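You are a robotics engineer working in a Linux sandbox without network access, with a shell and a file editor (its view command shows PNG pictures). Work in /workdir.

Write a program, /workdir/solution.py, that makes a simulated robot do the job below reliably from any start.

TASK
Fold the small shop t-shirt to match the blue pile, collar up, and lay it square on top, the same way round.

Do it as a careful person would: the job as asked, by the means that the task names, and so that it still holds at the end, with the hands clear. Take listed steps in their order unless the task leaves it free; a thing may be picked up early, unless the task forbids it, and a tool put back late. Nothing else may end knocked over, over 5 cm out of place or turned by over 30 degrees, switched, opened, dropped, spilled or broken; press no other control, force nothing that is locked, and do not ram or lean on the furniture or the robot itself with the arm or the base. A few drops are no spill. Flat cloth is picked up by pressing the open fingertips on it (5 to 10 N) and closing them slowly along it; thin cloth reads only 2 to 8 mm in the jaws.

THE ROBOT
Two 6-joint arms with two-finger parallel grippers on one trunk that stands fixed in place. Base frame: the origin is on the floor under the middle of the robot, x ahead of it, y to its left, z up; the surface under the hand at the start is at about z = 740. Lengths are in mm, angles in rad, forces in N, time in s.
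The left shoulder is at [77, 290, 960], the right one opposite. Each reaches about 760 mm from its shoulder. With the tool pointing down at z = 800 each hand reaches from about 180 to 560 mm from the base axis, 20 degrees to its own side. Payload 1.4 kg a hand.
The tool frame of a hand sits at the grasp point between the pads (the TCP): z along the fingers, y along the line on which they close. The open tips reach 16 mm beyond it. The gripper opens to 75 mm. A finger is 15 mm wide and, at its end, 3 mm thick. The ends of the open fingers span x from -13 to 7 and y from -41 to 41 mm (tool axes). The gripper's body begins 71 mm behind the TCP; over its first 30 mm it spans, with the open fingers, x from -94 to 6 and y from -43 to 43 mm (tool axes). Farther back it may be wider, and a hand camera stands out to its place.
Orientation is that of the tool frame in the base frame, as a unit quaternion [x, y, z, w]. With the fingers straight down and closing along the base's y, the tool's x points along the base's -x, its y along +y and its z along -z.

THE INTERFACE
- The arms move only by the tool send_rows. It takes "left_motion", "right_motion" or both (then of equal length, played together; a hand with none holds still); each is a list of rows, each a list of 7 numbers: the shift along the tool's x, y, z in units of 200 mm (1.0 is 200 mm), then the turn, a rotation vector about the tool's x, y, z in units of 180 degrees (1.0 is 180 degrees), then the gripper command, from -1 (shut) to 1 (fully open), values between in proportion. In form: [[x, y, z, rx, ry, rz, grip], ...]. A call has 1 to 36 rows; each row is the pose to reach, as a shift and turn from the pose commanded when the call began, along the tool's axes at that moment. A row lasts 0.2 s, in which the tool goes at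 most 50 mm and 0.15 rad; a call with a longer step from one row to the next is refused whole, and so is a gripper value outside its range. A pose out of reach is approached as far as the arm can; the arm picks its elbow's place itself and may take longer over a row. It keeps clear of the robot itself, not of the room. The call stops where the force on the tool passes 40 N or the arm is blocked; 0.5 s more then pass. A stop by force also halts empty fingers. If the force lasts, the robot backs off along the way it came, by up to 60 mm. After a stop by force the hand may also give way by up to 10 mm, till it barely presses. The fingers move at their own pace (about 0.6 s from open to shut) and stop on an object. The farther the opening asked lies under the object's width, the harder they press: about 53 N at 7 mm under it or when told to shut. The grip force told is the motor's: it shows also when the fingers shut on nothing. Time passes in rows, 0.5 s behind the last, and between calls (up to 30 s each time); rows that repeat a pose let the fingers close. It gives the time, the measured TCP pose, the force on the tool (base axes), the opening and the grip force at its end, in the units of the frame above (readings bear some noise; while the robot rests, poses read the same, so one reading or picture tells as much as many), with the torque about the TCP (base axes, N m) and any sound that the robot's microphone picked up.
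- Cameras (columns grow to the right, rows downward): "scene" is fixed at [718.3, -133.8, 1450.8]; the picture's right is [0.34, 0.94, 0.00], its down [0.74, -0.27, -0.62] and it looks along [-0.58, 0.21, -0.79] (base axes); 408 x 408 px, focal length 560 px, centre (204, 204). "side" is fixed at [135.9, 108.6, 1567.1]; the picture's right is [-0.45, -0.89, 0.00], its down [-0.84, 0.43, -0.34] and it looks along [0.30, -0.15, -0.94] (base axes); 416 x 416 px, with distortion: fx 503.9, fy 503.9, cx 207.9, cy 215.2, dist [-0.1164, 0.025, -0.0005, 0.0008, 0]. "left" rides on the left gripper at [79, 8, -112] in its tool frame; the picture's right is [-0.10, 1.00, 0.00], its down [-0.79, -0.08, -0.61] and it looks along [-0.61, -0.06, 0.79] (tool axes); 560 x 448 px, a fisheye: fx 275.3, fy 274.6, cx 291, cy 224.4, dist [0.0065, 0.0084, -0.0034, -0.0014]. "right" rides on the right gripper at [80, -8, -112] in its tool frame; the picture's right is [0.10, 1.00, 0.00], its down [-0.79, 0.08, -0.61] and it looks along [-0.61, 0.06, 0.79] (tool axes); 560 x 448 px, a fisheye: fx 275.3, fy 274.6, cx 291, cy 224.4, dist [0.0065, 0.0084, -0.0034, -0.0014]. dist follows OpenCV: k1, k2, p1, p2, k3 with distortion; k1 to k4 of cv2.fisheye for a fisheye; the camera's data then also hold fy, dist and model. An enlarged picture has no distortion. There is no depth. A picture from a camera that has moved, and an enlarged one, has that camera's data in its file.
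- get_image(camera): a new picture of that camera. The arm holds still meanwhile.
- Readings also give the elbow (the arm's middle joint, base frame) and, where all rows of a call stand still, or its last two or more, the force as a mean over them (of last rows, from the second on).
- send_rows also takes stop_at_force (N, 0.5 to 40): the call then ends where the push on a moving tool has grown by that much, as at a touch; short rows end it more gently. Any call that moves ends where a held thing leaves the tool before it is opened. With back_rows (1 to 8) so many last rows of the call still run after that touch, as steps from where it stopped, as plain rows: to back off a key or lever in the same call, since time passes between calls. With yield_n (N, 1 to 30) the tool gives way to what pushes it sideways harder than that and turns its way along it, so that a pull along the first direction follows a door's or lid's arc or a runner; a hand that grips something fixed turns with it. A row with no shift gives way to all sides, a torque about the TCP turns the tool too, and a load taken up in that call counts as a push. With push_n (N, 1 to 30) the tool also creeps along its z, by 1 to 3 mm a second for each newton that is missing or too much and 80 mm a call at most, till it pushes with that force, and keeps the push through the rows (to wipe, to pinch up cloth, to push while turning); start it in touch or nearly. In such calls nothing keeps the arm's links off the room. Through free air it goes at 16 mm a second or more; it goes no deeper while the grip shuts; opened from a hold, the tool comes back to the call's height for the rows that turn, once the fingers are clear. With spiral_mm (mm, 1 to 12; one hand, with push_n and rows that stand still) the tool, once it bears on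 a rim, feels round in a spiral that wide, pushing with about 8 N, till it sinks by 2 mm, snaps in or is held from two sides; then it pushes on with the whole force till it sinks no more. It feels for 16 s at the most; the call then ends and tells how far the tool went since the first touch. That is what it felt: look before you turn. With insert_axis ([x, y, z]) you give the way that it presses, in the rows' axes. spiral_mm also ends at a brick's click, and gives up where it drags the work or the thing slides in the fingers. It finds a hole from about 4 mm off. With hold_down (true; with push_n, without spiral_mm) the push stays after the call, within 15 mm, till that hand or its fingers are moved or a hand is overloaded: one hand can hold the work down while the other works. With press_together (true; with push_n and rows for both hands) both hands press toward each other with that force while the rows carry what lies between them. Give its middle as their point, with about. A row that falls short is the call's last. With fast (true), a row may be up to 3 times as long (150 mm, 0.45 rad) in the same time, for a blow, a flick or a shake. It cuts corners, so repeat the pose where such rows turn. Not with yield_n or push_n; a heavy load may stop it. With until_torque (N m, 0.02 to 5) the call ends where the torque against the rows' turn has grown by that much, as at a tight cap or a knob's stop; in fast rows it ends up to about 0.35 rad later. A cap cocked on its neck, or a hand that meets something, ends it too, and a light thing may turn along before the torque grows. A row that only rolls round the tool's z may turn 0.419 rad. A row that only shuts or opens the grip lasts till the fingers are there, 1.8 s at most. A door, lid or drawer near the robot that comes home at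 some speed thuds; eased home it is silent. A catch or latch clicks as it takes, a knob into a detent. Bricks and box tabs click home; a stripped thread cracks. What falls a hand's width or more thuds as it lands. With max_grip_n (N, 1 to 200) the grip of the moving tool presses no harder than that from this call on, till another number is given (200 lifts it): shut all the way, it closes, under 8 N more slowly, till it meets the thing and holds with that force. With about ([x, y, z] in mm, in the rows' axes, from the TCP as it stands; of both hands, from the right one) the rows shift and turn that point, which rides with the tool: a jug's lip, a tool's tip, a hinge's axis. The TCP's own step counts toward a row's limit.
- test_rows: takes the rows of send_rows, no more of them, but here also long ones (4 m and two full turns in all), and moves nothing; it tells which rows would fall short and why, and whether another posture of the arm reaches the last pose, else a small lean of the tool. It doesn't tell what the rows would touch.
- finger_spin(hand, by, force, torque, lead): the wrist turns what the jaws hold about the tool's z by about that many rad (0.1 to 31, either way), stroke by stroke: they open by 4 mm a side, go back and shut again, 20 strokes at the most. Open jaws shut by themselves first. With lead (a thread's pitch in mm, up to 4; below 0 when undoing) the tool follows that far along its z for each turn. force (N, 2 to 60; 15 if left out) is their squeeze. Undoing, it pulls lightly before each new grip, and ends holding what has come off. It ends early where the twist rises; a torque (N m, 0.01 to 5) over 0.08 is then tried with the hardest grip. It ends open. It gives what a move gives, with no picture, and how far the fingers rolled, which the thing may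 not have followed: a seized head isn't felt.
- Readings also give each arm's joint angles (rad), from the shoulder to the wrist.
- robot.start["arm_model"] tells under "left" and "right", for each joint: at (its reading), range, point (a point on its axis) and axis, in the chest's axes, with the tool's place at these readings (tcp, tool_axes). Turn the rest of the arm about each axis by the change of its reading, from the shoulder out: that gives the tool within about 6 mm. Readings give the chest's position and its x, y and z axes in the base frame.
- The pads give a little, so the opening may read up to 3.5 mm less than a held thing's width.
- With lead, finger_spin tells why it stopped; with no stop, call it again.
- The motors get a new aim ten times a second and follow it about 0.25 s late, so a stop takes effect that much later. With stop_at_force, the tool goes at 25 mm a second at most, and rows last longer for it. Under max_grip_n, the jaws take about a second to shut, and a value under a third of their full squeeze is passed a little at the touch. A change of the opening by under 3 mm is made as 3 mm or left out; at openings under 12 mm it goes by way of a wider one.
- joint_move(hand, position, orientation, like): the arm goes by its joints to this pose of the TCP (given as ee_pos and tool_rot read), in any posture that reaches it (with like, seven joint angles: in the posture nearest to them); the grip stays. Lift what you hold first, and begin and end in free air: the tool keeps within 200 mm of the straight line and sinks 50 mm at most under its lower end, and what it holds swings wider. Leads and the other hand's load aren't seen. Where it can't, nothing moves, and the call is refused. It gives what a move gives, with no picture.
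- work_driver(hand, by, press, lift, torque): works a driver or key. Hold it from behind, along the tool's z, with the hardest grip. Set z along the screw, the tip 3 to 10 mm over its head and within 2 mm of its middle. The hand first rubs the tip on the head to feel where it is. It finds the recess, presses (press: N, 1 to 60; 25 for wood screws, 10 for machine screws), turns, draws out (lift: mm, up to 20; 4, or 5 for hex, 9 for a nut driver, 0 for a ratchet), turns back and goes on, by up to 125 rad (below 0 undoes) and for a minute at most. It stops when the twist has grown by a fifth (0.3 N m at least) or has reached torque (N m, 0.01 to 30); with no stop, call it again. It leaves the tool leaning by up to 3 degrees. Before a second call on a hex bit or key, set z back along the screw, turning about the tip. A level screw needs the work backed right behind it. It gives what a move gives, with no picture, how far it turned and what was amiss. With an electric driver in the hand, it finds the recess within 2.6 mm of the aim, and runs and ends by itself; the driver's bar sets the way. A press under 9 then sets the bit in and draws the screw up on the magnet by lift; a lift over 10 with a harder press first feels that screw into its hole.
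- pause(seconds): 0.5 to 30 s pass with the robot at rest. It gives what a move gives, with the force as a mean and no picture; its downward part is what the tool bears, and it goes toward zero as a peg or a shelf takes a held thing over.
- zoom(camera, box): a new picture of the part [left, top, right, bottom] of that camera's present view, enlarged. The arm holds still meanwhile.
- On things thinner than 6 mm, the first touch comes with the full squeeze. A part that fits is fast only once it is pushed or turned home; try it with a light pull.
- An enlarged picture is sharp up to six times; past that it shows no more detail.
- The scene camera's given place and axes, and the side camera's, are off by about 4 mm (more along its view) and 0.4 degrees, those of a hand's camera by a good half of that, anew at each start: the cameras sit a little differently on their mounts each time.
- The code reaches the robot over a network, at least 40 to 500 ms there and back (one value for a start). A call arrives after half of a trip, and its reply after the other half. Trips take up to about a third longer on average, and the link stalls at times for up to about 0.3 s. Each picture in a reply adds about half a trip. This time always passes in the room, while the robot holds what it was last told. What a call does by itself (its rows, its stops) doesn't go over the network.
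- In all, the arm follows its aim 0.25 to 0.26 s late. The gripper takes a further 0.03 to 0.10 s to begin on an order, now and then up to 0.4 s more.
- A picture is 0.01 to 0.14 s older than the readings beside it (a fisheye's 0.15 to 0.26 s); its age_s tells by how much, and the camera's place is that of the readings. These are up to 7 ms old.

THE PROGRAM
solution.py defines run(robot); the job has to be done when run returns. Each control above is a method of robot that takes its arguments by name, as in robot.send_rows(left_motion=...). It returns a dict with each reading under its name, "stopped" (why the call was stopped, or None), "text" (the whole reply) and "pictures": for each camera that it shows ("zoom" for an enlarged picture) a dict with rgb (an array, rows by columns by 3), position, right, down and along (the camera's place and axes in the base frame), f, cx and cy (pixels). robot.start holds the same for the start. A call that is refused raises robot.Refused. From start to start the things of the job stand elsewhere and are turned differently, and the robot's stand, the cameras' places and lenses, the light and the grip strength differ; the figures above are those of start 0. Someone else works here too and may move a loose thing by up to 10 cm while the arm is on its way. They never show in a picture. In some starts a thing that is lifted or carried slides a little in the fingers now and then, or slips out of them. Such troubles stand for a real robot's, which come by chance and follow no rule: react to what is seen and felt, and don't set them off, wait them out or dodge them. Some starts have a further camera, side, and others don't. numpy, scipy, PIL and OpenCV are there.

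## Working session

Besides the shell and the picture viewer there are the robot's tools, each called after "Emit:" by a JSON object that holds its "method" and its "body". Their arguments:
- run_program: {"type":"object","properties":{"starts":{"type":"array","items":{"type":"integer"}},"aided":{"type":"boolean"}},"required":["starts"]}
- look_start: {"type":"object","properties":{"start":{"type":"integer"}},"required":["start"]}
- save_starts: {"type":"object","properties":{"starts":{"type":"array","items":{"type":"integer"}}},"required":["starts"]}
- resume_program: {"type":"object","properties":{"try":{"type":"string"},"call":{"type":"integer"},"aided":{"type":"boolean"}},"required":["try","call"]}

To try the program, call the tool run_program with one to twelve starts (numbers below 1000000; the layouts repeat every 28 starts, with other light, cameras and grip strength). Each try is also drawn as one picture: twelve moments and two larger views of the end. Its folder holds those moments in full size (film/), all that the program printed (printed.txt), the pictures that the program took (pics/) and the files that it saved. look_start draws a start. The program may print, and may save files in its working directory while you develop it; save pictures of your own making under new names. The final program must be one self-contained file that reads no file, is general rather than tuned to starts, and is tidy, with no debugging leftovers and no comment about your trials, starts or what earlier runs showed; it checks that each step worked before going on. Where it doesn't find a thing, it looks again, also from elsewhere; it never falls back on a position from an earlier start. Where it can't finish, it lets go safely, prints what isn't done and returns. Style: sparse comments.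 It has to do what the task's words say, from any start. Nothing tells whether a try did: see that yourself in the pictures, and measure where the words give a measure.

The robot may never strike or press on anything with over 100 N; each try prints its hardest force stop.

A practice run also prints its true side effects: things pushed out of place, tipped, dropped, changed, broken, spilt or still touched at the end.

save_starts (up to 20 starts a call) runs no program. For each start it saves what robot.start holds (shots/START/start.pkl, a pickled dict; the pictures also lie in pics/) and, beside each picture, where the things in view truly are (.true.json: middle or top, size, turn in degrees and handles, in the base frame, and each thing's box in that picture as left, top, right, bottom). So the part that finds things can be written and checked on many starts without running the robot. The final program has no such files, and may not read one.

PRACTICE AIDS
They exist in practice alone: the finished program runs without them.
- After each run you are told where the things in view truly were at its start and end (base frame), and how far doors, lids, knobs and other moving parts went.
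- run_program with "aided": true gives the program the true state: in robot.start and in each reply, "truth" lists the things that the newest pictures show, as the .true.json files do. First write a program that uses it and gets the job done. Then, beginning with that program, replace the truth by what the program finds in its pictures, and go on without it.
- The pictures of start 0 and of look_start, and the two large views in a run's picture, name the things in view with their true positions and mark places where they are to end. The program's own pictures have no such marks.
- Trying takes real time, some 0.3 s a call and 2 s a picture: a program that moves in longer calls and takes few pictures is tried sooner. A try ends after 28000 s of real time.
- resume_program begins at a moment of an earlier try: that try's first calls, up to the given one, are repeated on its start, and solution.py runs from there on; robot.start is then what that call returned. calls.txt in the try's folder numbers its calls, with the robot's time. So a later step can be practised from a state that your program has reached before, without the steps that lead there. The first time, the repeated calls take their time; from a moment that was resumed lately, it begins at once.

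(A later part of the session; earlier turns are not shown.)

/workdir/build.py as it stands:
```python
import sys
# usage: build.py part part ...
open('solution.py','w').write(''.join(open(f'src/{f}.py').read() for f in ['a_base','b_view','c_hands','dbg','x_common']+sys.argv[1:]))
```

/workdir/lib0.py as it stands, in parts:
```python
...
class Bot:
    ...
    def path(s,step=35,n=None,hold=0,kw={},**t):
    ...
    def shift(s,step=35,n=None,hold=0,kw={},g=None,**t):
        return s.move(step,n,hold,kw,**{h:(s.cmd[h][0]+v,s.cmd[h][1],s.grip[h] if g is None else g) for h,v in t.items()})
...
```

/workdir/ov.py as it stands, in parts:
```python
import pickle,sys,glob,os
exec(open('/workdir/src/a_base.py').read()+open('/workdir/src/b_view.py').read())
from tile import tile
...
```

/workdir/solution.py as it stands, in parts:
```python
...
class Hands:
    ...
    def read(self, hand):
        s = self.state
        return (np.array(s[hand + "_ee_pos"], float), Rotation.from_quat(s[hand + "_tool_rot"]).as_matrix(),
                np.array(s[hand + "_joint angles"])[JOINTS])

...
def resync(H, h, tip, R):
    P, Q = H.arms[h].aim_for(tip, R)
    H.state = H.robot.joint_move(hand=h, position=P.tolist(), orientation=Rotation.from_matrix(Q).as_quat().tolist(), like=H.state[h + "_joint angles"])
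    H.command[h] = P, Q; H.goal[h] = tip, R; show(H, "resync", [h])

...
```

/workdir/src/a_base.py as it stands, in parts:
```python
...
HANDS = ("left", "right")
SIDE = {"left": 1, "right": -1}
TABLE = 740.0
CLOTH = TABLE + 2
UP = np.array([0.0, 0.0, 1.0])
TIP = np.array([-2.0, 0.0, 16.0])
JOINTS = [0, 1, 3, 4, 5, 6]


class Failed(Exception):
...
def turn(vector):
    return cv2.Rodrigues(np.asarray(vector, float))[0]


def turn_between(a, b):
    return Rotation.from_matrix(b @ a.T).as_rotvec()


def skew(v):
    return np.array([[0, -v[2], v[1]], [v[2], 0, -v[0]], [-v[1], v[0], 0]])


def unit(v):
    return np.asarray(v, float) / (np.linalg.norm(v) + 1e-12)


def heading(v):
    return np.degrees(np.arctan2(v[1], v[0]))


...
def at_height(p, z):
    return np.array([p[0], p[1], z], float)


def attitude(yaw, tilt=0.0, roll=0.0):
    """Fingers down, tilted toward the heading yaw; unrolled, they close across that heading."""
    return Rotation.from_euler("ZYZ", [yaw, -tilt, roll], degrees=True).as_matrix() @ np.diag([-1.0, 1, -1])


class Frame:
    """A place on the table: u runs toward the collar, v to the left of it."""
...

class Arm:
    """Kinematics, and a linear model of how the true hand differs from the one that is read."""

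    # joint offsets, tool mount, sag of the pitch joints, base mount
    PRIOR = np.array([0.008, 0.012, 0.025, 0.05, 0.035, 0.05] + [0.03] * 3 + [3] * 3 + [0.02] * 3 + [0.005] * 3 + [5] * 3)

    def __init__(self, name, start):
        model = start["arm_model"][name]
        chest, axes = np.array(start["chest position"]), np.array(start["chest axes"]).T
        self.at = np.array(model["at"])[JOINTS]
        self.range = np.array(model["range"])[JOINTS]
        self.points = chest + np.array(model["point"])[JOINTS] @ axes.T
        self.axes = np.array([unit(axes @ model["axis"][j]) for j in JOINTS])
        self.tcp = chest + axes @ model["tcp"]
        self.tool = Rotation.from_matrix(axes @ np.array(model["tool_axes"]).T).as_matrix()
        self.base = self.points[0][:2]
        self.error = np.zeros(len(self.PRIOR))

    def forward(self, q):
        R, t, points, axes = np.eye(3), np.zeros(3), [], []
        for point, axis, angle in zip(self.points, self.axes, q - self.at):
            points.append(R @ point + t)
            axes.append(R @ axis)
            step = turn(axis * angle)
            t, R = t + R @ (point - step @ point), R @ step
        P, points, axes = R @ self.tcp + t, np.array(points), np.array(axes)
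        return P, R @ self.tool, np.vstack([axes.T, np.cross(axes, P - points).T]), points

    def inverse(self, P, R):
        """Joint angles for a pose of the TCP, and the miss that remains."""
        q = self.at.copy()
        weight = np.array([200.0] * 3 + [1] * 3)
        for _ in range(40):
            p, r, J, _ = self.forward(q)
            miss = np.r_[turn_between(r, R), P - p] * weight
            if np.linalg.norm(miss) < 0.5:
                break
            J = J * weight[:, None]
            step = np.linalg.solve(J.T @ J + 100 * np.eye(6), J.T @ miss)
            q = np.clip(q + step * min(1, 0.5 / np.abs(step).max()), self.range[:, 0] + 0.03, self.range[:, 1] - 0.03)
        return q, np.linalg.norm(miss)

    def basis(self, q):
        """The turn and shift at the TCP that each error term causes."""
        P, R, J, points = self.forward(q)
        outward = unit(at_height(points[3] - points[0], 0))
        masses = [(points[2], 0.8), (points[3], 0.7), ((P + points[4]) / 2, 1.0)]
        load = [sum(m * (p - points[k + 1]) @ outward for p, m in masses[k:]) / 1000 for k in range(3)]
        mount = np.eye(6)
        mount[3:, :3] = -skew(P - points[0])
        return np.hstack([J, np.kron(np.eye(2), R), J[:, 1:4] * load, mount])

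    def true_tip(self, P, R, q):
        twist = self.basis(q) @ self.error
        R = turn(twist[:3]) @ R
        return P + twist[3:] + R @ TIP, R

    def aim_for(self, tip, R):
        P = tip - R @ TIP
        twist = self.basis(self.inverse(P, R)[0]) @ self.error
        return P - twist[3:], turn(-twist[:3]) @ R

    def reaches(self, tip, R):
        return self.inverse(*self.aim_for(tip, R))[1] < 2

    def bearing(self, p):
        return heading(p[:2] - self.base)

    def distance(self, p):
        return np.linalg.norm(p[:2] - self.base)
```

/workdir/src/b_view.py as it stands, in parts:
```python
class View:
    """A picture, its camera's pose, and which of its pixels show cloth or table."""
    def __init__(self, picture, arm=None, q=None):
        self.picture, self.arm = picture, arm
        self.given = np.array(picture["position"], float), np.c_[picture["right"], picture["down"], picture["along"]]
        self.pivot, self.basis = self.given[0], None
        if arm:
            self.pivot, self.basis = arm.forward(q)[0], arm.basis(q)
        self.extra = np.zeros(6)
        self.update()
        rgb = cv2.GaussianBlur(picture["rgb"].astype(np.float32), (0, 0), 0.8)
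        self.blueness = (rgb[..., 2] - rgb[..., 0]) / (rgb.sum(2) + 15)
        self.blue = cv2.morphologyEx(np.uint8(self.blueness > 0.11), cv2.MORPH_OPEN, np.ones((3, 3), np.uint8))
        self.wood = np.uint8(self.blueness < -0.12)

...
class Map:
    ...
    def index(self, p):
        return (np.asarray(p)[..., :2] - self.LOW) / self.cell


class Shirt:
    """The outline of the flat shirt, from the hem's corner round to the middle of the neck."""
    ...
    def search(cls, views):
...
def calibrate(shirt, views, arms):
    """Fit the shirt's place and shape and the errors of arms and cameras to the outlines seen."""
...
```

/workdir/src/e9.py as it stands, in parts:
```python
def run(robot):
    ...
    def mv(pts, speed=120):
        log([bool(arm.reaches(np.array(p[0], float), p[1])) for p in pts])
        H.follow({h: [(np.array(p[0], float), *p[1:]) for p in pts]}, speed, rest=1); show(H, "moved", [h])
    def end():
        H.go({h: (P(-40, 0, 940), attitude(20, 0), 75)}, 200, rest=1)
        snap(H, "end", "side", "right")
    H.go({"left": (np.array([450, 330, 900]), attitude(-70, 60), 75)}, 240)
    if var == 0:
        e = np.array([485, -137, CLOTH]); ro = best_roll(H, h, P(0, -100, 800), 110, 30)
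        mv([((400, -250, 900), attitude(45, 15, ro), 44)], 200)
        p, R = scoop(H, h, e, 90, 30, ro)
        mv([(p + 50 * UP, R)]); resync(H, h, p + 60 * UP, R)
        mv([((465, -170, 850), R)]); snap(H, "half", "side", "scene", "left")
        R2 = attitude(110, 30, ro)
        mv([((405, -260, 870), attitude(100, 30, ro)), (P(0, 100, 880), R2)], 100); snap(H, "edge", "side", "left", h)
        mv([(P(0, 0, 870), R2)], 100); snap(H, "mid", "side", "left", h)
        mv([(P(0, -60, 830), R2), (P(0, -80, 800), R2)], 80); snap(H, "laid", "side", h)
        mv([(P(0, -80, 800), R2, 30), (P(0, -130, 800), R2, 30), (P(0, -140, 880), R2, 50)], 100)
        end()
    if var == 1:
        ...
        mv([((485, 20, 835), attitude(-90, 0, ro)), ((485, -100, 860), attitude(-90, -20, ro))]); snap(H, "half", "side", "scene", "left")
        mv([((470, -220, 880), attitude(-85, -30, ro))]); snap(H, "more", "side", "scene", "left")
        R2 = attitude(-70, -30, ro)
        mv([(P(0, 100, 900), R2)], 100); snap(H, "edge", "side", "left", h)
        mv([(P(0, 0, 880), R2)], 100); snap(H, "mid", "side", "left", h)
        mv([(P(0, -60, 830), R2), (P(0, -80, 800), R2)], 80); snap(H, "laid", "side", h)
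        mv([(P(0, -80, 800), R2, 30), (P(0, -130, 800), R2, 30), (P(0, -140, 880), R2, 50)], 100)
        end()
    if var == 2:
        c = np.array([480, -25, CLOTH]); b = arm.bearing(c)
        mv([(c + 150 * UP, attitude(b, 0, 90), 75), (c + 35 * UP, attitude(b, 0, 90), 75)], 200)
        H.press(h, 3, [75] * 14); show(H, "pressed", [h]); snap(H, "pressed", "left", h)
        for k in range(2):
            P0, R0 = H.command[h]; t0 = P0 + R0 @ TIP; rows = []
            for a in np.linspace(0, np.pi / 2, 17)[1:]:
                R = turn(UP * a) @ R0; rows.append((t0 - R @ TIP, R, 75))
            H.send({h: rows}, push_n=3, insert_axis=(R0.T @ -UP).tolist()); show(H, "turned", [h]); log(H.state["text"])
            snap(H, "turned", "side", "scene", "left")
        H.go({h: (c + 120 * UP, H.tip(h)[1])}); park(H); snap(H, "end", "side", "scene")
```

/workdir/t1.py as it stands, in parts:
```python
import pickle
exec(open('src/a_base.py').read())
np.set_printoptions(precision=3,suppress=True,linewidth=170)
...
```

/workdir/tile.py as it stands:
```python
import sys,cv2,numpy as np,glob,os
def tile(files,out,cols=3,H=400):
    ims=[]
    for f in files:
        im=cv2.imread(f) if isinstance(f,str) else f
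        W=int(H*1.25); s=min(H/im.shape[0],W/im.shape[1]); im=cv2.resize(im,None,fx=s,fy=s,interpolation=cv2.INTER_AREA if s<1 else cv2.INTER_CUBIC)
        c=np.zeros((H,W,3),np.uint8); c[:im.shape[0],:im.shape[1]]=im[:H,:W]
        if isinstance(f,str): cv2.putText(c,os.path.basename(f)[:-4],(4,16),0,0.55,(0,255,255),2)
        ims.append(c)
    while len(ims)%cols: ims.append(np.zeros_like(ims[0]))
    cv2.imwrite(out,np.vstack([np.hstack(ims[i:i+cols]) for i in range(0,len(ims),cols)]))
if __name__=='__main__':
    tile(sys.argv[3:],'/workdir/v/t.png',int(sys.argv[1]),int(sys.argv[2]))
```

```bash
cd /workdir; cp -r src src_old; python3 - <<'E'
s=open('src/a_base.py').read()
i=s.index('class Arm:')
s=s[:i]+'''class Arm:
    """Kinematics, and a linear model of how the true hand differs from the one that is read."""

    # joint offsets, tool mount, sag of the pitch joints, base mount
    PRIOR = np.array([0.008, 0.012, 0.025, 0.05, 0.035, 0.05] + [0.03] * 3 + [3] * 3 + [0.02] * 3 + [0.005] * 3 + [5] * 3)

    def __init__(self, name, start):
        model = start["arm_model"][name]
        chest, axes = np.array(start["chest position"]), np.array(start["chest axes"]).T
        self.at = np.array(model["at"])[JOINTS]
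        self.low, self.high = np.array(model["range"])[JOINTS].T + [[0.06], [-0.06]]
        self.low[2] = STRAIGHTEST_ELBOW
        self.points = chest + np.array(model["point"])[JOINTS] @ axes.T
        self.axes = np.array([unit(axes @ model["axis"][j]) for j in JOINTS])
        self.tcp = chest + axes @ model["tcp"]
        self.tool = Rotation.from_matrix(axes @ np.array(model["tool_axes"]).T).as_matrix()
        self.base = self.points[0][:2]
        self.error = np.zeros(len(self.PRIOR))

    def forward(self, q):
        """The TCP and its attitude as read, their Jacobian, and a point on each joint's axis."""
        R, t, points, axes = np.eye(3), np.zeros(3), [], []
        for point, axis, angle in zip(self.points, self.axes, q - self.at):
            points.append(R @ point + t)
            axes.append(R @ axis)
            step = turn(axis * angle)
            t, R = t + R @ (point - step @ point), R @ step
        P, points, axes = R @ self.tcp + t, np.array(points), np.array(axes)
        return P, R @ self.tool, np.vstack([axes.T, np.cross(axes, P - points).T]), points

    def basis(self, P, R, J, points):
        """The turn and shift at the TCP that each error term causes."""
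        outward = unit(at_height(points[3] - points[0], 0))
        masses = [(points[2], 0.8), (points[3], 0.7), ((P + points[4]) / 2, 1.0)]
        load = [sum(m * (p - points[k + 1]) @ outward for p, m in masses[k:]) / 1000 for k in range(3)]
        tool, mount = np.zeros((6, 6)), np.eye(6)
        tool[:3, :3] = tool[3:, 3:] = R
        mount[3:, :3] = -skew(P - points[0])
        return np.hstack([J, tool, J[:, 1:4] * load, mount])

    def tip(self, q):
        """The true place and attitude of the fingertips, and their Jacobian."""
        P, R, J, points = self.forward(q)
        twist = self.basis(P, R, J, points) @ self.error
        R = turn(twist[:3]) @ R
        return P + twist[3:] + R @ TIP, R, np.vstack([J[:3], J[3:] - skew(R @ TIP) @ J[:3]])

    def solve(self, tip, R, q=None):
        """Joint angles that bring the fingertips to tip, in the attitude R or the nearest to it."""
        if q is None:
            q = np.array([np.radians(self.bearing(tip)) * self.axes[0][2], 0.6, 1.7, 0.6, np.pi / 2, 0])
        weight = np.array([15.0] * 3 + [1] * 3)
        for _ in range(40):
            p, r, J = self.tip(q)
            miss, J = np.r_[turn_between(r, R), tip - p] * weight, J * weight[:, None]
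            for _ in range(3):
                step = np.linalg.solve(J.T @ J + 10 * np.eye(6), J.T @ miss)
                blocked = (q <= self.low) & (step < 0) | (q >= self.high) & (step > 0)
                if not blocked.any():
                    break
                J[:, blocked] = 0
            q = np.clip(q + step * 0.4 / max(0.4, np.abs(step).max()), self.low, self.high)
            if np.abs(step).max() < 2e-3:
                break
        return q

    def strain(self, tip, R):
        """How far a pose lies out of reach, in degrees plus millimetres."""
        p, r, _ = self.tip(self.solve(tip, R))
        return np.linalg.norm(p - tip) + np.degrees(np.linalg.norm(turn_between(r, R)))

    def bearing(self, p):
        return heading(p[:2] - self.base)

    def distance(self, p):
        return np.linalg.norm(p[:2] - self.base)
'''
s=s.replace("JOINTS = [0, 1, 3, 4, 5, 6]\n","JOINTS = [0, 1, 3, 4, 5, 6]\nSTRAIGHTEST_ELBOW = 0.7\n")
open('src/a_base.py','w').write(s)
s=open('src/b_view.py').read()
s=s.replace("self.pivot, self.basis = arm.forward(q)[0], arm.basis(q)","self.pivot, self.basis = arm.forward(q)[0], arm.basis(*arm.forward(q))")
open('src/b_view.py','w').write(s)
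E
cat > src/c_hands.py <<'E'


class Hands:
    """Moves both hands; a waypoint is the true place of the fingertips, their attitude and the opening."""

    def __init__(self, robot):
        self.robot, self.state = robot, robot.start
        self.arms = {h: Arm(h, robot.start) for h in HANDS}
        self.command = {h: self.joints(h) for h in HANDS}
        self.goal = dict(self.command)
        self.opening = {h: self.width(h) for h in HANDS}

    def joints(self, hand):
        return np.array(self.state[hand + "_joint angles"])[JOINTS]

    def tip(self, hand):
        return self.arms[hand].tip(self.joints(hand))[:2]

    def aim(self, hand):
        return self.arms[hand].tip(self.goal[hand])[:2]

    def width(self, hand):
        return self.state[hand + "_width"]

    def push(self, hand):
        return self.state[hand + "_contact_force"][2]

    def view(self, camera):
        picture = self.robot.get_image(camera=camera)["pictures"][camera]
        return View(picture, self.arms[camera], self.joints(camera)) if camera in HANDS else View(picture)

    def send(self, rows):
        """Play rows of (joint angles, opening); False if they were cut short."""
        for first in range(0, len(next(iter(rows.values()))), 36):
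            part = {h: r[first:first + 36] for h, r in rows.items()}
            motions = {}
            for hand, steps in part.items():
                P, R = self.arms[hand].forward(self.command[hand])[:2]
                poses = [(*self.arms[hand].forward(q)[:2], w) for q, w in steps]
                motions[hand + "_motion"] = [
                    np.r_[R.T @ (p - P) / 200, R.T @ turn_between(R, r) / np.pi, np.clip(w / 37.5 - 1, -1, 1)].tolist()
                    for p, r, w in poses]
            self.state = self.robot.send_rows(**motions)
            cut = self.state["stopped"] or "out of reach" in self.state["text"]
            for hand, steps in part.items():
                self.command[hand], self.opening[hand] = steps[-1]
                if cut:
                    self.command[hand] = self.goal[hand] = self.joints(hand)
            if cut:
                return False
        return True

    def follow(self, paths, speed=200, rest=0):
        """Each hand passes its waypoints on straight lines, in step with the other."""
        rows = {h: [(self.goal[h], self.opening[h])] for h in paths}
        for points in zip(*paths.values()):
            legs = {h: self.leg(self.arms[h], rows[h][-1], *point) for h, point in zip(paths, points)}
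            for hand, steps in self.paced(legs, speed).items():
                rows[hand] += steps
        for hand, steps in rows.items():
            offset, self.goal[hand] = self.command[hand] - self.goal[hand], steps[-1][0]
            rows[hand] = [(q + offset * max(0, 1 - i / min(3, len(steps) - 1)), w) for i, (q, w) in enumerate(steps)]
        return self.send({h: r[1:] + r[-1:] * rest for h, r in rows.items()})

    @staticmethod
    def leg(arm, start, tip, R, opening=None):
        (q0, w0), q1 = start, arm.solve(np.array(tip, float), R)
        a, b, w1 = arm.tip(q0)[0], arm.tip(q1)[0], w0 if opening is None else opening

        def at(t):
            q = q0 + (q1 - q0) * t
            return arm.solve(a + (b - a) * t, arm.tip(q)[1], q), w0 + (w1 - w0) * t
        return at, np.linalg.norm(b - a), np.abs(q1 - q0)[3:].max()

    def paced(self, legs, speed):
        n = int(max(max(length / (0.2 * speed), swing / 0.1) for _, length, swing in legs.values())) + 1
        while True:
            rows = {h: [leg[0](t) for t in np.linspace(0, 1, n + 1)] for h, leg in legs.items()}
            excess = 0
            for hand, steps in rows.items():
                poses = [self.arms[hand].forward(q)[:2] for q, _ in steps]
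                for (p, r), (P, R) in zip(poses, poses[1:]):
                    excess = max(excess, np.linalg.norm(P - p) / 42, np.linalg.norm(turn_between(r, R)) / 0.125)
            if excess <= 1:
                return {h: r[1:] for h, r in rows.items()}
            if n > 150:
                raise Failed("an arm has no smooth way to its goal")
            n = int(n * excess) + 1

    def go(self, goals, speed=200, rest=0):
        return self.follow({h: [g] for h, g in goals.items()}, speed, rest)

    def settle(self, hands, tolerance=2.5, rounds=2):
        """Make up for the joints' friction."""
        for _ in range(rounds):
            off = [h for h in hands if np.linalg.norm(self.aim(h)[0] - self.tip(h)[0]) > tolerance]
            if off:
                self.send({h: [(self.command[h] + np.clip(self.goal[h] - self.joints(h), -0.03, 0.03), self.opening[h])] for h in off})

    def shifted(self, hand, shift):
        """The present command, with the fingertips moved by shift."""
        arm = self.arms[hand]
        p, R, _ = arm.tip(self.command[hand])
        return arm.solve(p + shift, R, self.command[hand])

    def press(self, hands, force, first=14):
        """Sink in steps till each hand bears on what lies under it."""
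        step = dict.fromkeys(hands, first)
        for _ in range(8):
            if not self.send({h: [(self.shifted(h, -UP * d * t), self.opening[h]) for t in (0.5, 1)] for h, d in step.items()}):
                return False
            step = {h: np.clip(1.3 * (force - self.push(h)), 3, 8) for h in hands if self.push(h) < force - 0.7}
            if not step:
                return True
        return False
E
cat > src/dbg.py <<'E'

import os, pickle, time
np.set_printoptions(precision=1, suppress=True, linewidth=170)
T0 = time.time(); LOGF = open("log.txt", "w"); REC = []
def log(*a): print(*a, file=LOGF, flush=True)
class Spy:
    def __init__(s, r): s.r = r; s.start = r.start; s.Refused = r.Refused; s.n = 0; s.truth = r.start.get("truth")
    def __getattr__(s, name):
        def call(**k):
            o = getattr(s.r, name)(**k); s.n += 1
            if o.get("truth") and o.get("pictures"): s.truth = o["truth"]
            if o.get("stopped"): log("  !!", s.n, o["stopped"][:200])
            ex = [l for l in o["text"].split("\n") if not l.startswith(("left_", "right_", "time_s", "chest", "stopped", "taken", "pictures", "stops so far")) and "joints allow" not in l]
            if ex and name != "get_image": log("  >>", s.n, ex)
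            return o
        return call
def show(H, tag, hs=HANDS):
    for h in hs:
        p, R = H.tip(h); g, G = H.aim(h); c = H.arms[h].tip(H.command[h])[0]
        log(f"{tag} #{H.robot.n} t={H.state['time_s']:.1f}/{time.time()-T0:.0f} {h} tip={p} err={p-g} cmd={c-p} rerr={np.degrees(turn_between(G,R))} F={np.array(H.state[h+'_contact_force'])} w={H.width(h)}")
NS = [0]
def snap(H, tag, *cams):
    out = []
    for c in cams:
        v = H.view(c); out.append(v); NS[0] += 1
        cv2.imwrite(f"s{NS[0]:02d}_{tag}_{c}.jpg", v.picture["rgb"][:, :, ::-1], [1, 93])
        REC.append(dict(tag=tag, cam=c, picture=v.picture, position=v.position, axes=v.axes, n=H.robot.n, q=H.joints(c) if c in HANDS else None))
    pickle.dump(REC, open("rec.pkl", "wb"))
    return out
_leg = Hands.leg
def leg(arm, start, tip, R, opening=None):
    s = arm.strain(np.array(tip, float), R)
    if s > 2.5: log("  strain", round(s, 1), np.array(tip), "q", np.degrees(arm.solve(np.array(tip, float), R)))
    return _leg(arm, start, tip, R, opening)
Hands.leg = staticmethod(leg)
E
cat > src/x_common.py <<'E'

def survey(H):
    views = [View(H.state["pictures"][h], H.arms[h], H.joints(h)) for h in HANDS]
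    fixed = [c for c in H.state["pictures"] if c not in HANDS]
    for k, (p, yaw, tilt, roll) in enumerate((((480, 150, 900), -20, 15, 20), ((420, 250, 955), -5, 10, -70), ((300, 400, 930), 20, 0, -60))):
        H.go({h: (np.array(p) * [1, SIDE[h], 1], attitude(yaw * SIDE[h], tilt, roll * SIDE[h]), 20) for h in HANDS}, 240, rest=1)
        views += [H.view(h) for h in HANDS]
    views += [H.view(c) for c in fixed]
    shirt = calibrate(Shirt.search(views), views, H.arms)
    log("shirt", shirt.frame.origin, shirt.frame.angle, shirt.half.ravel())
    pickle.dump(dict(err={h: H.arms[h].error for h in HANDS}, origin=shirt.frame.origin, angle=shirt.frame.angle), open("cal.pkl", "wb"))
    return shirt

def blend(Ra, Rb, t): return turn(turn_between(Ra, Rb) * t) @ Ra
def park(H, hs=HANDS):
    H.follow({h: [(at_height(H.aim(h)[0], max(H.aim(h)[0][2], 860)), H.aim(h)[1]), (np.array([320, 430 * SIDE[h], 930]), attitude(20 * SIDE[h], 0, -60 * SIDE[h]))] for h in hs}, 240)

def resumed(robot, run):
    num = run.split("start")[1]
    s0 = pickle.load(open(f"/workdir/shots/{num}/start.pkl", "rb"))
    spy = Spy(robot); spy.start = {**s0, **robot.start}
    H = Hands(spy); cal = pickle.load(open(f"/workdir/runs/{run}/cal.pkl", "rb"))
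    for h in HANDS: H.arms[h].error = cal["err"][h]
    return H, Frame(cal["origin"], cal["angle"])

def variant():
    if "VAR" in os.environ: return int(os.environ["VAR"])
    return int(os.path.basename(os.getcwd())[:3]) - int(open("/workdir/base.txt").read())

def best_roll(H, h, tip, yaw, tilt):
    arm = H.arms[h]
    return min((90, -90), key=lambda r: arm.strain(tip, attitude(yaw, tilt, r)) + abs(arm.solve(tip, attitude(yaw, tilt, r))[5]))

def close(H, hs, n=6, drift=None):
    H.send({h: [(H.shifted(h, (drift if drift is not None else 0 * UP) * min(1, t)), H.opening[h] * max(0, 1 - t)) for t in np.arange(1, n + 3) / n] for h in hs})

def scoop(H, h, edge, yaw, tilt, roll, W=44, depth=25, force=5, pics=True):
    d = Frame((0, 0), yaw)(1, 0, 0); R = attitude(yaw, tilt, roll); t = np.radians(tilt)
    off = (W / 2 + 1.5) * (d * np.cos(t) + UP * np.sin(t))
    a = at_height(edge - 15 * d, TABLE) + off
    H.follow({h: [(a + 90 * UP, R, W), (a + 12 * UP, R, W)]}); H.settle([h]); show(H, "hover", [h])
    H.press([h], force, 8); show(H, "pressed", [h])
    n = 6
    H.send({h: [(H.shifted(h, d * (depth + 15) * (i + 1) / n), W) for i in range(n)]})
    H.goal[h] = H.arms[h].solve(a + d * (depth + 15), R); show(H, "under", [h])
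    if pics: snap(H, "under", h)
    close(H, [h], drift=-UP * W / 2 * np.sin(t) * 0.7); show(H, "closed", [h])
    if pics: snap(H, "closed", h)
    return H.aim(h)
E
cat > dry.py <<'E'
# kinematic dry run: python3 dry.py START [VAR]
import sys,os,pickle,runpy,numpy as np
from scipy.spatial.transform import Rotation as Rot
os.makedirs('/tmp/dry',exist_ok=True); os.chdir('/tmp/dry')
if len(sys.argv)>2: os.environ['VAR']=sys.argv[2]
G=runpy.run_path('/workdir/solution.py')
s0=pickle.load(open(f'/workdir/shots/{sys.argv[1]}/start.pkl','rb'))
BODY=np.array([[x,y,z] for x in(-94,6) for y in(-55,55) for z in(-71,-101)]+[[95,y,z] for y in(-20,20) for z in(-100,-130)]+[[x,y,-190] for x in(-84,-4) for y in(-40,40)],float)
class R:
    class Refused(Exception): pass
    def __init__(s):
        s.start=s0; s.arms={h:G['Arm'](h,s0) for h in G['HANDS']}; s.t=0
        s.q={h:np.array(s0[h+'_joint angles'])[G['JOINTS']] for h in s.arms}; s.w={h:75 for h in s.arms}
    def send_rows(s,**k):
        txt=[]
        base={h:s.arms[h].forward(s.q[h])[:2] for h in s.arms}
        n=len(next(iter(k.values()))); assert n<=36
        for i in range(n):
          pts={}
          for h,a in s.arms.items():
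            if h+'_motion' in k:
                r=np.array(k[h+'_motion'][i]); P,Q=base[h]; p,q=P+Q@r[:3]*200,Q@G['turn'](r[3:6]*np.pi)
                p0,q0=a.forward(s.q[h])[:2]
                if np.linalg.norm(p-p0)>50 or np.linalg.norm(G['turn_between'](q0,q))>.15: raise s.Refused(f'step {p-p0} {G["turn_between"](q0,q)}')
                s.q[h]=a.solve(p+q@G['TIP'],q,s.q[h]); s.w[h]=(r[6]+1)*37.5
            P,Q,_,J=a.forward(s.q[h]); B=np.vstack([P+BODY@Q.T]); pts[h]=np.vstack([B,J[3:]])
            if B[:,2].min()<752: txt.append(f'LOW {h} {B[:,2].min():.0f}')
            if ((B[:,0]<168)&(B[:,2]<862)).any(): txt.append(f'BEAM {h}')
          d=np.linalg.norm(pts['left'][:,None]-pts['right'],axis=2).min()
          if d<35: txt.append(f'NEAR {d:.0f}')
        s.t+=.2*n+.6
        o=dict(stopped=None,text='\n'.join(txt[:1]+txt[-1:]),time_s=s.t)
        for h,a in s.arms.items():
            o[h+'_joint angles']=np.insert(s.q[h],2,0).tolist(); o[h+'_width']=max(s.w[h],2.5); o[h+'_contact_force']=[0,0,max(0,(752-a.tip(s.q[h])[0][2])*.7)]
        return o
    def get_image(s,camera): return dict(pictures={camera:s0['pictures'][camera]},text='')
try: G['run'](R())
finally: print(open('/tmp/dry/log.txt').read())
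E
python3 - <<'E'
s=open('/workdir/src/e9.py').read()
s=s.replace("        log([bool(arm.reaches(np.array(p[0], float), p[1])) for p in pts])\n","").replace("; resync(H, h, p + 60 * UP, R)","")
i=s.index("    if var == 2:")
s=s[:i]+'''    if var == 2:
        c = np.array([480, -25, CLOTH]); b = arm.bearing(c)
        mv([(c + 150 * UP, attitude(b, 0, -90), 75), (c + 30 * UP, attitude(b, 0, -90), 75)], 200)
        H.settle([h]); H.press([h], 5); show(H, "pressed", [h]); snap(H, "pressed", "left", h)
        for k in range(2):
            t0, R0, _ = arm.tip(H.command[h]); rows = []; q = H.command[h]
            for a in np.linspace(0, np.pi / 2, 17)[1:]:
                q = arm.solve(t0, turn(UP * a) @ R0, q); rows.append((q, 75))
            H.send({h: rows}); H.goal[h] = q; show(H, "turned", [h])
            snap(H, "turned", "side", "scene", "left")
        H.go({h: (c + 120 * UP, H.tip(h)[1])}); park(H); snap(H, "end", "side", "scene")
'''
open('/workdir/src/e9.py','w').write(s)
E
python3 build.py e9; for v in 0 1 2; do time python3 dry.py 253 $v; done
```

```text
variant 0
  >> 1 ['']
  strain 10.7 [ 400. -250.  900.] q [  12.8   -1.1  122.4   39.8   86.3 -114.6]
  >> 2 ['']
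moved #2 t=10.6/0 right tip=[ 400.  -249.9  900. ] err=[-0. -0.  0.] cmd=[ 0.  0. -0.] rerr=[-0.  0. -0.] F=[0 0 0] w=44.0
  strain 44.1 [ 485.  -131.6  841.8] q [  16.8   18.   125.1   -0.5   65.6 -114.6]
  strain 44.1 [ 485.  -131.6  763.8] q [  16.8   31.8  128.6  -18.    65.5 -114.6]
  >> 3 ['']
hover #3 t=13.6/0 right tip=[ 484.9 -131.3  763.7] err=[-0. -0.  0.] cmd=[ 0.  0. -0.] rerr=[-0.  0. -0.] F=[0 0 0] w=44.0
  >> 4 ['']
  >> 5 ['']
  >> 6 ['']
  >> 7 ['']
  >> 8 ['']
  >> 9 ['']
pressed #9 t=19.6/0 right tip=[ 484.9 -131.3  726.7] err=[ -0.  -0. -37.] cmd=[ 0.  0. -0.] rerr=[-0.   0.1  0. ] F=[0.  0.  5.3] w=44.0
  >> 10 ['']
under #10 t=21.4/0 right tip=[484.9 -91.3 726.7] err=[  0.    0.1 -25. ] cmd=[ 0.  0. -0.] rerr=[ 1.3 -0.5 -4.6] F=[0.  0.  4.7] w=44.0
  >> 12 ['']
closed #12 t=23.6/0 right tip=[484.9 -91.3 719. ] err=[  0.    0.1 -32.7] cmd=[ 0.  0. -0.] rerr=[ 1.3 -0.5 -4.6] F=[ 0.   0.  10.1] w=2.5
  >> 14 ['']
moved #14 t=25.0/0 right tip=[484.9 -91.4 801.7] err=[ 0.  0. -0.] cmd=[-0. -0.  0.] rerr=[-0.   0.1  0. ] F=[0 0 0] w=2.5
  strain 9.1 [ 465. -170.  850.] q [  12.    11.3  131.5    0.6   64.4 -114.6]
  >> 15 ['']
moved #15 t=26.6/0 right tip=[ 465.1 -169.9  850. ] err=[0.1 0.  0. ] cmd=[-0.1 -0.  -0. ] rerr=[-0.   0.1 -0. ] F=[0 0 0] w=2.5
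  strain 29.4 [ 405. -260.  870.] q [-16.6  36.8  95.1  75.5  52.6 114.6]
  strain 10.4 [ 389.8 -356.   880. ] q [-27.8  32.3  91.8  78.3  66.6 114.6]
  >> 19 ['']
  >> 20 ['']
moved #20 t=37.2/1 right tip=[ 389.9 -356.1  880.1] err=[0.1 0.  0.2] cmd=[-0.1 -0.  -0.2] rerr=[0. 0. 0.] F=[0 0 0] w=2.5
  strain 4.1 [ 424. -450.  870.] q [-35.7  45.   69.5  84.6  71.6 114.6]
  >> 24 ['']
moved #24 t=39.2/1 right tip=[ 424.1 -450.   870.1] err=[0.2 0.  0.1] cmd=[-0.2 -0.  -0.1] rerr=[-0. -0.  0.] F=[0 0 0] w=2.5
  strain 5.2 [ 444.5 -506.4  830. ] q [-39.5  57.2  54.7  84.6  73.5 114.6]
  strain 5.4 [ 451.4 -525.2  800. ] q [-40.5  64.4  47.3  84.6  74.2 114.6]
  >> 28 ['']
moved #28 t=41.6/1 right tip=[ 451.6 -525.1  800.1] err=[0.2 0.  0.1] cmd=[-0.2 -0.  -0.1] rerr=[-0. -0.  0.] F=[0 0 0] w=2.5
  strain 5.4 [ 451.4 -525.2  800. ] q [-40.5  64.4  47.3  84.6  74.2 114.6]
  strain 31.3 [ 468.5 -572.2  800. ] q [-50.   72.1  40.1  84.6  53.6 114.6]
  strain 21.2 [ 471.9 -581.6  880. ] q [-45.4  58.2  40.1  84.6  70.1 114.6]
  >> 31 ['']
moved #31 t=44.2/1 right tip=[ 471.5 -581.   880.1] err=[0.2 0.1 0.2] cmd=[-0.2 -0.1 -0.2] rerr=[-0. -0.  0.] F=[0 0 0] w=50.0
  >> 32 ['']

variant 1
  >> 1 ['']
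  >> 2 ['']
moved #2 t=7.8/0 right tip=[ 400. -150.  900.] err=[0. 0. 0.] cmd=[-0. -0. -0.] rerr=[-0.  0. -0.] F=[0 0 0] w=44.0
  strain 28.8 [485.   75.4 836.9] q [ 43.3  61.   40.1  55.7 100.6  39.2]
  strain 25.7 [485.   75.4 758.9] q [ 43.3  69.7  40.1  50.  100.5  39.4]
  >> 3 ['']
hover #3 t=10.8/0 right tip=[484.7  75.1 758.8] err=[-0. -0. -0.] cmd=[0. 0. 0.] rerr=[ 0. -0.  0.] F=[0 0 0] w=50.0
  >> 4 ['']
  >> 5 ['']
  >> 6 ['']
  >> 7 ['']
pressed #7 t=14.8/0 right tip=[484.7  75.1 733. ] err=[ -0.   -0.  -25.8] cmd=[ 0.  0. -0.] rerr=[-0.1  0.1 -0. ] F=[0.  0.  4.7] w=50.0
  >> 8 ['']
under #8 t=16.6/0 right tip=[484.7  55.1 733. ] err=[ -0.   -0.  -13.8] cmd=[ 0.  0. -0.] rerr=[ 2.4 -1.9  0.2] F=[0.  0.  5.1] w=50.0
  >> 10 ['']
closed #10 t=18.8/0 right tip=[484.7  55.1 728.5] err=[ -0.   -0.1 -18.4] cmd=[ 0.  0. -0.] rerr=[ 2.4 -1.9  0.2] F=[0.  0.  8.3] w=2.5
  >> 12 ['']
moved #12 t=20.0/0 right tip=[484.8  55.2 786.8] err=[0.1 0.  0. ] cmd=[-0.1 -0.  -0. ] rerr=[ 0. -0.  0.] F=[0 0 0] w=2.5
  strain 11.3 [485.  20. 835.] q [35.3 60.8 40.1 63.2 89.5 33.5]
  >> 13 ['']
moved #13 t=22.6/0 right tip=[ 485. -100.  860.] err=[ 0.  0. -0.] cmd=[-0. -0.  0.] rerr=[ 0. -0.  0.] F=[0 0 0] w=2.5
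  >> 17 ['']
moved #17 t=24.6/0 right tip=[ 470. -220.  880.] err=[ 0.  0. -0.] cmd=[-0. -0.  0.] rerr=[ 0. -0. -0.] F=[0 0 0] w=2.5
  >> 21 ['']
moved #21 t=27.0/0 right tip=[ 389.8 -356.   899.9] err=[ 0.   0.  -0.1] cmd=[-0.  -0.   0.1] rerr=[ 0. -0. -0.] F=[0 0 0] w=2.5
  strain 7.9 [ 424. -450.  880.] q [-27.7  48.8  56.6  84.6  70.3 -52.3]
  >> 25 ['']
moved #25 t=29.0/1 right tip=[ 424.  -449.9  879.9] err=[ 0.   0.  -0.1] cmd=[-0.  -0.   0.1] rerr=[ 0. -0. -0.] F=[0 0 0] w=2.5
  strain 12.4 [ 444.5 -506.4  830. ] q [-31.7  63.   40.1  84.6  73.5 -51.2]
  strain 32.0 [ 451.4 -525.2  800. ] q [-36.6  66.7  40.1  84.6  63.  -85.9]
  >> 29 ['']
moved #29 t=32.2/1 right tip=[ 449.3 -524.1  800.6] err=[ 0.   0.  -0.1] cmd=[-0.  -0.   0.1] rerr=[-0. -0. -0.] F=[0 0 0] w=2.5
  strain 32.0 [ 451.4 -525.2  800. ] q [-36.6  66.7  40.1  84.6  63.  -85.9]
  strain 23.2 [ 468.5 -572.2  800. ] q [-36.5  65.1  40.1  71.9  73.5 -59.6]
  strain 65.1 [ 471.9 -581.6  880. ] q [ -46.4   58.7   40.1   84.6   46.4 -112.3]
  >> 32 ['']
moved #32 t=36.2/1 right tip=[ 468.1 -579.1  880.3] err=[-0.   0.  -0.1] cmd=[ 0.  -0.   0.1] rerr=[-0. -0. -0.] F=[0 0 0] w=50.0
  >> 33 ['']

variant 2
  >> 1 ['']
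  >> 2 ['']
moved #2 t=9.6/0 right tip=[480. -25. 772.] err=[-0.  0.  0.] cmd=[ 0. -0. -0.] rerr=[-0.  0.  0.] F=[0 0 0] w=75.0
  >> 3 ['']
  >> 4 ['']
  >> 5 ['']
  >> 6 ['']
  >> 7 ['']
pressed #7 t=14.6/0 right tip=[480.  -25.  735.4] err=[ -0.   -0.  -36.6] cmd=[ 0.  0. -0.] rerr=[-0.1  0.1  0. ] F=[0. 0. 5.] w=75.0
  >> 10 ['']
turned #10 t=18.4/0 right tip=[480.  -25.  735.4] err=[-0. -0.  0.] cmd=[ 0.  0. -0.] rerr=[0. 0. 0.] F=[0.  0.  6.5] w=75.0
  >> 14 ['']
turned #14 t=22.2/0 right tip=[480.  -25.  735.4] err=[-0. -0.  0.] cmd=[ 0.  0. -0.] rerr=[-0.  0.  0.] F=[0.  0.  4.9] w=75.0
  >> 18 ['']
  >> 19 ['']

real	0m1.895s
user	0m1.471s
sys	0m0.153s

real	0m1.117s
user	0m1.101s
sys	0m0.091s

real	0m0.875s
user	0m0.987s
sys	0m0.061s
```

```bash
cd /workdir; sed -i 's/if not l.startswith(("left_"/if l and not l.startswith(("left_"/' src/dbg.py; cat >> src/x_common.py <<'E'

def att(yaw, tilt, lean=0):
    return attitude(yaw, tilt) @ turn([-np.radians(lean), 0, 0])

def scoop2(H, h, edge, d, R, W=44, depth=25, force=5, pics=True):
    y = R[:, 1] * np.sign(R[:, 1] @ d); off = (W / 2 + 1.5) * y
    a = at_height(edge - 15 * d, TABLE) + off
    H.follow({h: [(a + 90 * UP, R, W), (a + 12 * UP, R, W)]}); H.settle([h]); show(H, "hover", [h])
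    H.press([h], force, 8); show(H, "pressed", [h])
    n = 6
    H.send({h: [(H.shifted(h, d * (depth + 15) * (i + 1) / n), W) for i in range(n)]})
    H.goal[h] = H.arms[h].solve(a + d * (depth + 15), R); show(H, "under", [h])
    if pics: snap(H, "under", h)
    close(H, [h], drift=-UP * off[2] * 0.7); show(H, "closed", [h])
    if pics: snap(H, "closed", h)
    return H.aim(h)
E
cat > src/e9.py <<'E'

def run(robot):
    H, S = resumed(robot, "009_start253"); h = "right"; var = variant(); log("variant", var)
    P = Frame((424, -450), 20); Y = np.array([0, 1., 0])
    def mv(pts, speed=120):
        H.follow({h: [(np.array(p[0], float), *p[1:]) for p in pts]}, speed, rest=1); show(H, "moved", [h])
    def end():
        H.go({h: (P(-40, 0, 940), attitude(20, 0), 75)}, 200, rest=1)
        snap(H, "end", "side", "right")
    if var != 1: H.go({"left": (np.array([450, 330, 900]), attitude(-70, 60), 75)}, 240)
    if var == 0:
        p, R = scoop2(H, h, np.array([485, -137, CLOTH]), Y, att(0, 15, 30))
        mv([(p + 50 * UP, R), ((465, -170, 850), att(0, 15, 25))]); snap(H, "half", "side", "scene", "left")
        mv([((405, -260, 870), att(10, 15, 20)), (P(0, 100, 880), att(20, 15, 15))], 100); snap(H, "edge", "side", "left", h)
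        mv([(P(0, 0, 870), att(20, 15, 10))], 100); snap(H, "mid", "side", "left", h)
        R2 = att(20, 15, 5)
        mv([(P(0, -60, 830), R2), (P(0, -80, 800), R2)], 80); snap(H, "laid", "side", h)
        mv([(P(0, -80, 800), R2, 30), (P(0, -130, 800), att(20, 20, 0), 30), (P(0, -140, 880), att(20, 20, -10), 50)], 100)
        end()
    if var == 1:
        H.go({"right": (np.array([450, -400, 900]), attitude(60, 60), 75)}, 240)
        h = "left"
        p, R = scoop2(H, h, np.array([485, 86, CLOTH]), -Y, att(0, 15, -30))
        mv([(p + 40 * UP, R), ((485, 40, 835), att(0, 15, -10)), ((485, -30, 860), att(0, 20, 0))]); snap(H, "half", "side", "scene", "right")
        mv([((480, -100, 880), att(0, 35, -10))]); snap(H, "more", "side", "scene", "right")
        mv([((450, -180, 880), att(0, 40, -20))]); snap(H, "more", "side", "scene", "right")
        mv([((420, -220, 860), att(0, 40, -30))]); snap(H, "more", "side", "scene", "right")
    if var == 2:
        arm = H.arms[h]
        c = np.array([480, -25, CLOTH]); b = arm.bearing(c)
        mv([(c + 150 * UP, attitude(b, 0, -90), 75), (c + 30 * UP, attitude(b, 0, -90), 75)], 200)
        H.settle([h]); H.press([h], 5); show(H, "pressed", [h]); snap(H, "pressed", "left", h)
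        for k in range(2):
            t0, R0, _ = arm.tip(H.command[h]); rows = []; q = H.command[h]
            for a in np.linspace(0, np.pi / 2, 17)[1:]:
                q = arm.solve(t0, turn(UP * a) @ R0, q); rows.append((q, 75))
            H.send({h: rows}); H.goal[h] = q; show(H, "turned", [h])
            snap(H, "turned", "side", "scene", "left")
        H.go({h: (c + 120 * UP, H.tip(h)[1])}); park(H); snap(H, "end", "side", "scene")
E
python3 build.py e9; for v in 0 1; do python3 dry.py 253 $v | grep -v moved; done; echo 17 > base.txt
```

```text
variant 0
hover #2 t=8.4/0 right tip=[ 482.  -131.6  763.3] err=[-0.  0.  0.] cmd=[ 0. -0. -0.] rerr=[-0.  0.  0.] F=[0 0 0] w=44.0
pressed #6 t=12.4/0 right tip=[ 482.  -131.7  737.8] err=[  0.   -0.  -25.5] cmd=[ 0.  0. -0.] rerr=[-0.   0.1  0. ] F=[0.  0.  4.7] w=44.0
under #7 t=14.2/0 right tip=[482.  -91.7 737.8] err=[ -0.   -0.  -13.5] cmd=[ 0.  0. -0.] rerr=[-0.   0.1  0. ] F=[0.  0.  3.8] w=44.0
closed #9 t=16.4/0 right tip=[482.  -91.7 729.9] err=[ -0.   -0.  -21.5] cmd=[ 0.  0. -0.] rerr=[-0.   0.1  0. ] F=[0.  0.  9.4] w=2.5

variant 1
hover #2 t=7.2/0 left tip=[482.   80.6 763.3] err=[-0.  0. -0.] cmd=[ 0. -0.  0.] rerr=[ 0.  0. -0.] F=[0 0 0] w=44.0
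pressed #5 t=10.2/0 left tip=[482.   80.6 745.8] err=[ -0.    0.  -17.5] cmd=[ 0. -0.  0.] rerr=[ 0.   0.1 -0. ] F=[0. 0. 6.] w=44.0
under #6 t=12.0/0 left tip=[481.9  40.6 745.8] err=[-0.   0.  -5.5] cmd=[ 0. -0.  0.] rerr=[ 0.  0. -0.] F=[0.  0.  6.2] w=44.0
closed #8 t=14.2/0 left tip=[481.9  40.6 737.9] err=[ -0.    0.  -13.5] cmd=[ 0. -0.  0.] rerr=[ 0.  0. -0.] F=[ 0.   0.  11.8] w=2.5
```

Emit:
{"method": "resume_program", "body": {"try": "011_start253", "call": 99, "aided": true}}

```text
start 253: the program ran to its end; ended at 155 s after 30 calls; force stops 0; side effects: none; picture: runs/017_start253/film.png
truly, at the start (base frame, mm): small shop t-shirt middle [505.0, -23.0, 742.0], its own corners (two of the hem, then the upper outer ends) [[236.0, -192.0, 742.0], [255.0, 172.0, 743.0], [646.0, 244.0, 743.0], [617.0, -304.0, 743.0]], the middle of its top edge [729.0, -35.0, 742.0], 100% lying open; folded blue t-shirt middle [424.0, -450.0, 771.0], turned -70.0 degrees; folded blue t-shirt middle [433.0, -438.0, 750.0], turned -73.0 degrees
truly, at the end (base frame, mm): small shop t-shirt middle [409.0, -452.0, 793.0], its own corners (two of the hem, then the upper outer ends) [[496.0, -454.0, 786.0], [508.0, -333.0, 772.0], [409.0, -479.0, 796.0], [397.0, -444.0, 798.0]], the middle of its top edge [502.0, -430.0, 784.0], 30% lying open; folded blue t-shirt middle [424.0, -453.0, 771.0], turned -71.0 degrees; folded blue t-shirt middle [433.0, -438.0, 750.0], turned -73.0 degrees
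```

Emit:
{"method": "resume_program", "body": {"try": "011_start253", "call": 99, "aided": true}}

```text
start 253: the program ran to its end; ended at 149 s after 27 calls; force stops 0; side effects: st shirt is still touched; picture: runs/018_start253/film.png
truly, at the start (base frame, mm): small shop t-shirt middle [505.0, -23.0, 742.0], its own corners (two of the hem, then the upper outer ends) [[236.0, -192.0, 742.0], [255.0, 172.0, 743.0], [646.0, 244.0, 743.0], [617.0, -304.0, 743.0]], the middle of its top edge [729.0, -35.0, 742.0], 100% lying open; folded blue t-shirt middle [424.0, -450.0, 771.0], turned -70.0 degrees; folded blue t-shirt middle [433.0, -438.0, 750.0], turned -73.0 degrees
truly, at the end (base frame, mm): small shop t-shirt middle [436.0, -159.0, 794.0], its own corners (two of the hem, then the upper outer ends) [[593.0, -206.0, 750.0], [510.0, -186.0, 831.0], [440.0, -148.0, 774.0], [420.0, -177.0, 784.0]], the middle of its top edge [520.0, -201.0, 796.0], 17% lying open; folded blue t-shirt middle [424.0, -450.0, 771.0], turned -70.0 degrees; folded blue t-shirt middle [433.0, -438.0, 750.0], turned -73.0 degrees
```

Emit:
{"method": "resume_program", "body": {"try": "011_start253", "call": 99, "aided": true}}

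```text
start 253: the program ran to its end; ended at 157 s after 26 calls; force stops 0; side effects: none; picture: runs/019_start253/film.png
truly, at the start (base frame, mm): small shop t-shirt middle [505.0, -23.0, 742.0], its own corners (two of the hem, then the upper outer ends) [[236.0, -192.0, 742.0], [255.0, 172.0, 743.0], [646.0, 244.0, 743.0], [617.0, -304.0, 743.0]], the middle of its top edge [729.0, -35.0, 742.0], 100% lying open; folded blue t-shirt middle [424.0, -450.0, 771.0], turned -70.0 degrees; folded blue t-shirt middle [433.0, -438.0, 750.0], turned -73.0 degrees
truly, at the end (base frame, mm): small shop t-shirt middle [503.0, -43.0, 752.0], its own corners (two of the hem, then the upper outer ends) [[517.0, 124.0, 742.0], [427.0, 61.0, 745.0], [528.0, -42.0, 749.0], [493.0, -56.0, 757.0]], the middle of its top edge [485.0, 58.0, 742.0], 28% lying open; folded blue t-shirt middle [424.0, -450.0, 771.0], turned -70.0 degrees; folded blue t-shirt middle [433.0, -438.0, 750.0], turned -73.0 degrees; red pack middle [463.0, 770.0, 751.0], turned 0.0 degrees
```

```bash
cd /workdir; cat runs/01[789]_start253/log.txt; python3 tile.py 5 300 runs/017_start253/s*.jpg
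```

```text
variant 0
hover #4 t=132.2/9 right tip=[ 480.6 -132.8  763.6] err=[-1.3 -1.1  0.3] cmd=[ 2.9 14.5 -9. ] rerr=[ 0.1  0.  -0.2] F=[-3.1 -1.1  1.5] w=42.7
pressed #7 t=135.2/20 right tip=[ 480.5 -131.5  752.6] err=[ -1.5   0.2 -10.7] cmd=[  3.   13.2 -13.6] rerr=[ 0.3  0.3 -0.3] F=[-6.6 -3.1  5.8] w=42.7
under #8 t=137.0/28 right tip=[487.8 -99.9 752.8] err=[ 5.8 -8.2  1.5] cmd=[ -4.3  21.6 -13.7] rerr=[ 0.2 -0.7 -0.9] F=[-4.7 -4.2  5.6] w=42.9
closed #10 t=139.3/44 right tip=[485.9 -85.8 749.3] err=[ 4.   5.8 -2.1] cmd=[ -2.4   7.5 -18.1] rerr=[ 2.1 -0.4  0. ] F=[-2.9 -1.3  5.2] w=8.4
moved #12 t=141.8/59 right tip=[ 466.  -169.6  848.4] err=[ 1.   0.4 -1.6] cmd=[-1.  -0.4  1.6] rerr=[ 0.2  0.4 -0.2] F=[ 4.8  0.6 -1.2] w=8.1
moved #16 t=145.1/89 right tip=[ 383.1 -353.9  883.8] err=[-6.7  2.1  3.8] cmd=[ 6.7 -2.1 -3.8] rerr=[ 0.2  0.8 -1.3] F=[-2.5  1.1 -1.9] w=8.1
moved #20 t=147.4/108 right tip=[ 418.5 -445.   879.4] err=[-5.5  5.   9.4] cmd=[ 5.5 -5.  -9.4] rerr=[ 0.7  0.1 -1.1] F=[-5.   3.5 -2.6] w=8.1
moved #24 t=150.1/130 right tip=[ 439.5 -517.6  813.3] err=[-11.9   7.6  13.3] cmd=[ 11.9  -7.6 -13.3] rerr=[ 1.6  1.2 -1.1] F=[-5.   3.9 -0.5] w=8.1
moved #27 t=153.2/148 right tip=[ 466.9 -588.5  879.9] err=[-4.9 -6.9 -0.1] cmd=[4.9 6.9 0.1] rerr=[ 0.1  0.5 -0.2] F=[ 4.3 -5.3  0.3] w=50.2
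variant 1
hover #4 t=132.4/10 left tip=[482.4  79.  764.8] err=[ 0.5 -1.7  1.4] cmd=[10.7 -6.7 -7.3] rerr=[-0.4 -0.5 -0. ] F=[-4.6  1.8  1.4] w=42.9
pressed #7 t=135.3/21 left tip=[484.4  78.2 756.9] err=[ 2.4 -2.4 -6.5] cmd=[  8.8  -5.9 -15.1] rerr=[-0.5 -0.6 -0. ] F=[-5.   2.9  5.3] w=42.9
under #8 t=137.2/30 left tip=[490.8  45.2 757.3] err=[8.9 4.5 6. ] cmd=[  2.3 -12.9 -15.6] rerr=[-1.4 -1.1  0.6] F=[-5.6  3.3  1.9] w=42.9
closed #10 t=139.5/43 left tip=[490.3  37.2 754.1] err=[ 8.3 -3.5  2.7] cmd=[  2.9  -4.9 -20.2] rerr=[-2.3 -1.2  0.1] F=[-3.6  1.9  4.1] w=8.8
moved #12 t=142.8/61 left tip=[476.9 -29.2 869.9] err=[-8.1  0.8  9.9] cmd=[ 8.1 -0.8 -9.9] rerr=[-0.3 -0.  -1. ] F=[-5.6  5.2 -1.3] w=8.6
moved #16 t=145.0/73 left tip=[468.5 -92.9 865.1] err=[-11.5   7.1 -14.9] cmd=[11.5 -7.1 14.9] rerr=[ 2.7  2.5 -0.8] F=[ 5.2 -5.2  0. ] w=8.6
moved #20 t=146.9/85 left tip=[ 439.8 -169.4  873.5] err=[-10.2  10.6  -6.5] cmd=[ 10.2 -10.6   6.5] rerr=[ 2.9  1.2 -0.4] F=[ 0.5 -0.5 -0.6] w=8.6
moved #24 t=148.9/97 left tip=[ 416.2 -210.8  858. ] err=[-3.8  9.2 -2. ] cmd=[ 3.8 -9.2  2. ] rerr=[ 2.5 -0.   0.5] F=[ 2.7 -3.4 -0.2] w=8.4
variant 2
moved #2 t=133.5/5 right tip=[481.6 -31.9 786.2] err=[ 1.6 -6.9 14.2] cmd=[ -1.6   6.9 -14.2] rerr=[-0.2 -0.6 -0.1] F=[ 1.1 -0.3  2.3] w=75.0
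pressed #12 t=143.3/46 right tip=[487.2 -21.4 745.2] err=[  7.2   3.6 -26.8] cmd=[ -6.2   8.1 -22.1] rerr=[ 0.5 -1.3 -0.2] F=[-0.6 -0.2  4.1] w=75.0
turned #15 t=147.4/73 right tip=[473.  -18.1 741.1] err=[-7.9 -4.8 18. ] cmd=[  7.9   4.8 -18. ] rerr=[ 0.2  1.7 -3.5] F=[-1.1  0.3  5.7] w=74.8
turned #19 t=151.5/105 right tip=[482.5 -24.7 740.7] err=[  1.6 -11.4  17.6] cmd=[ -1.6  11.4 -17.6] rerr=[-1.5 -0.6 -4.2] F=[3.9 3.2 6.5] w=74.8
```

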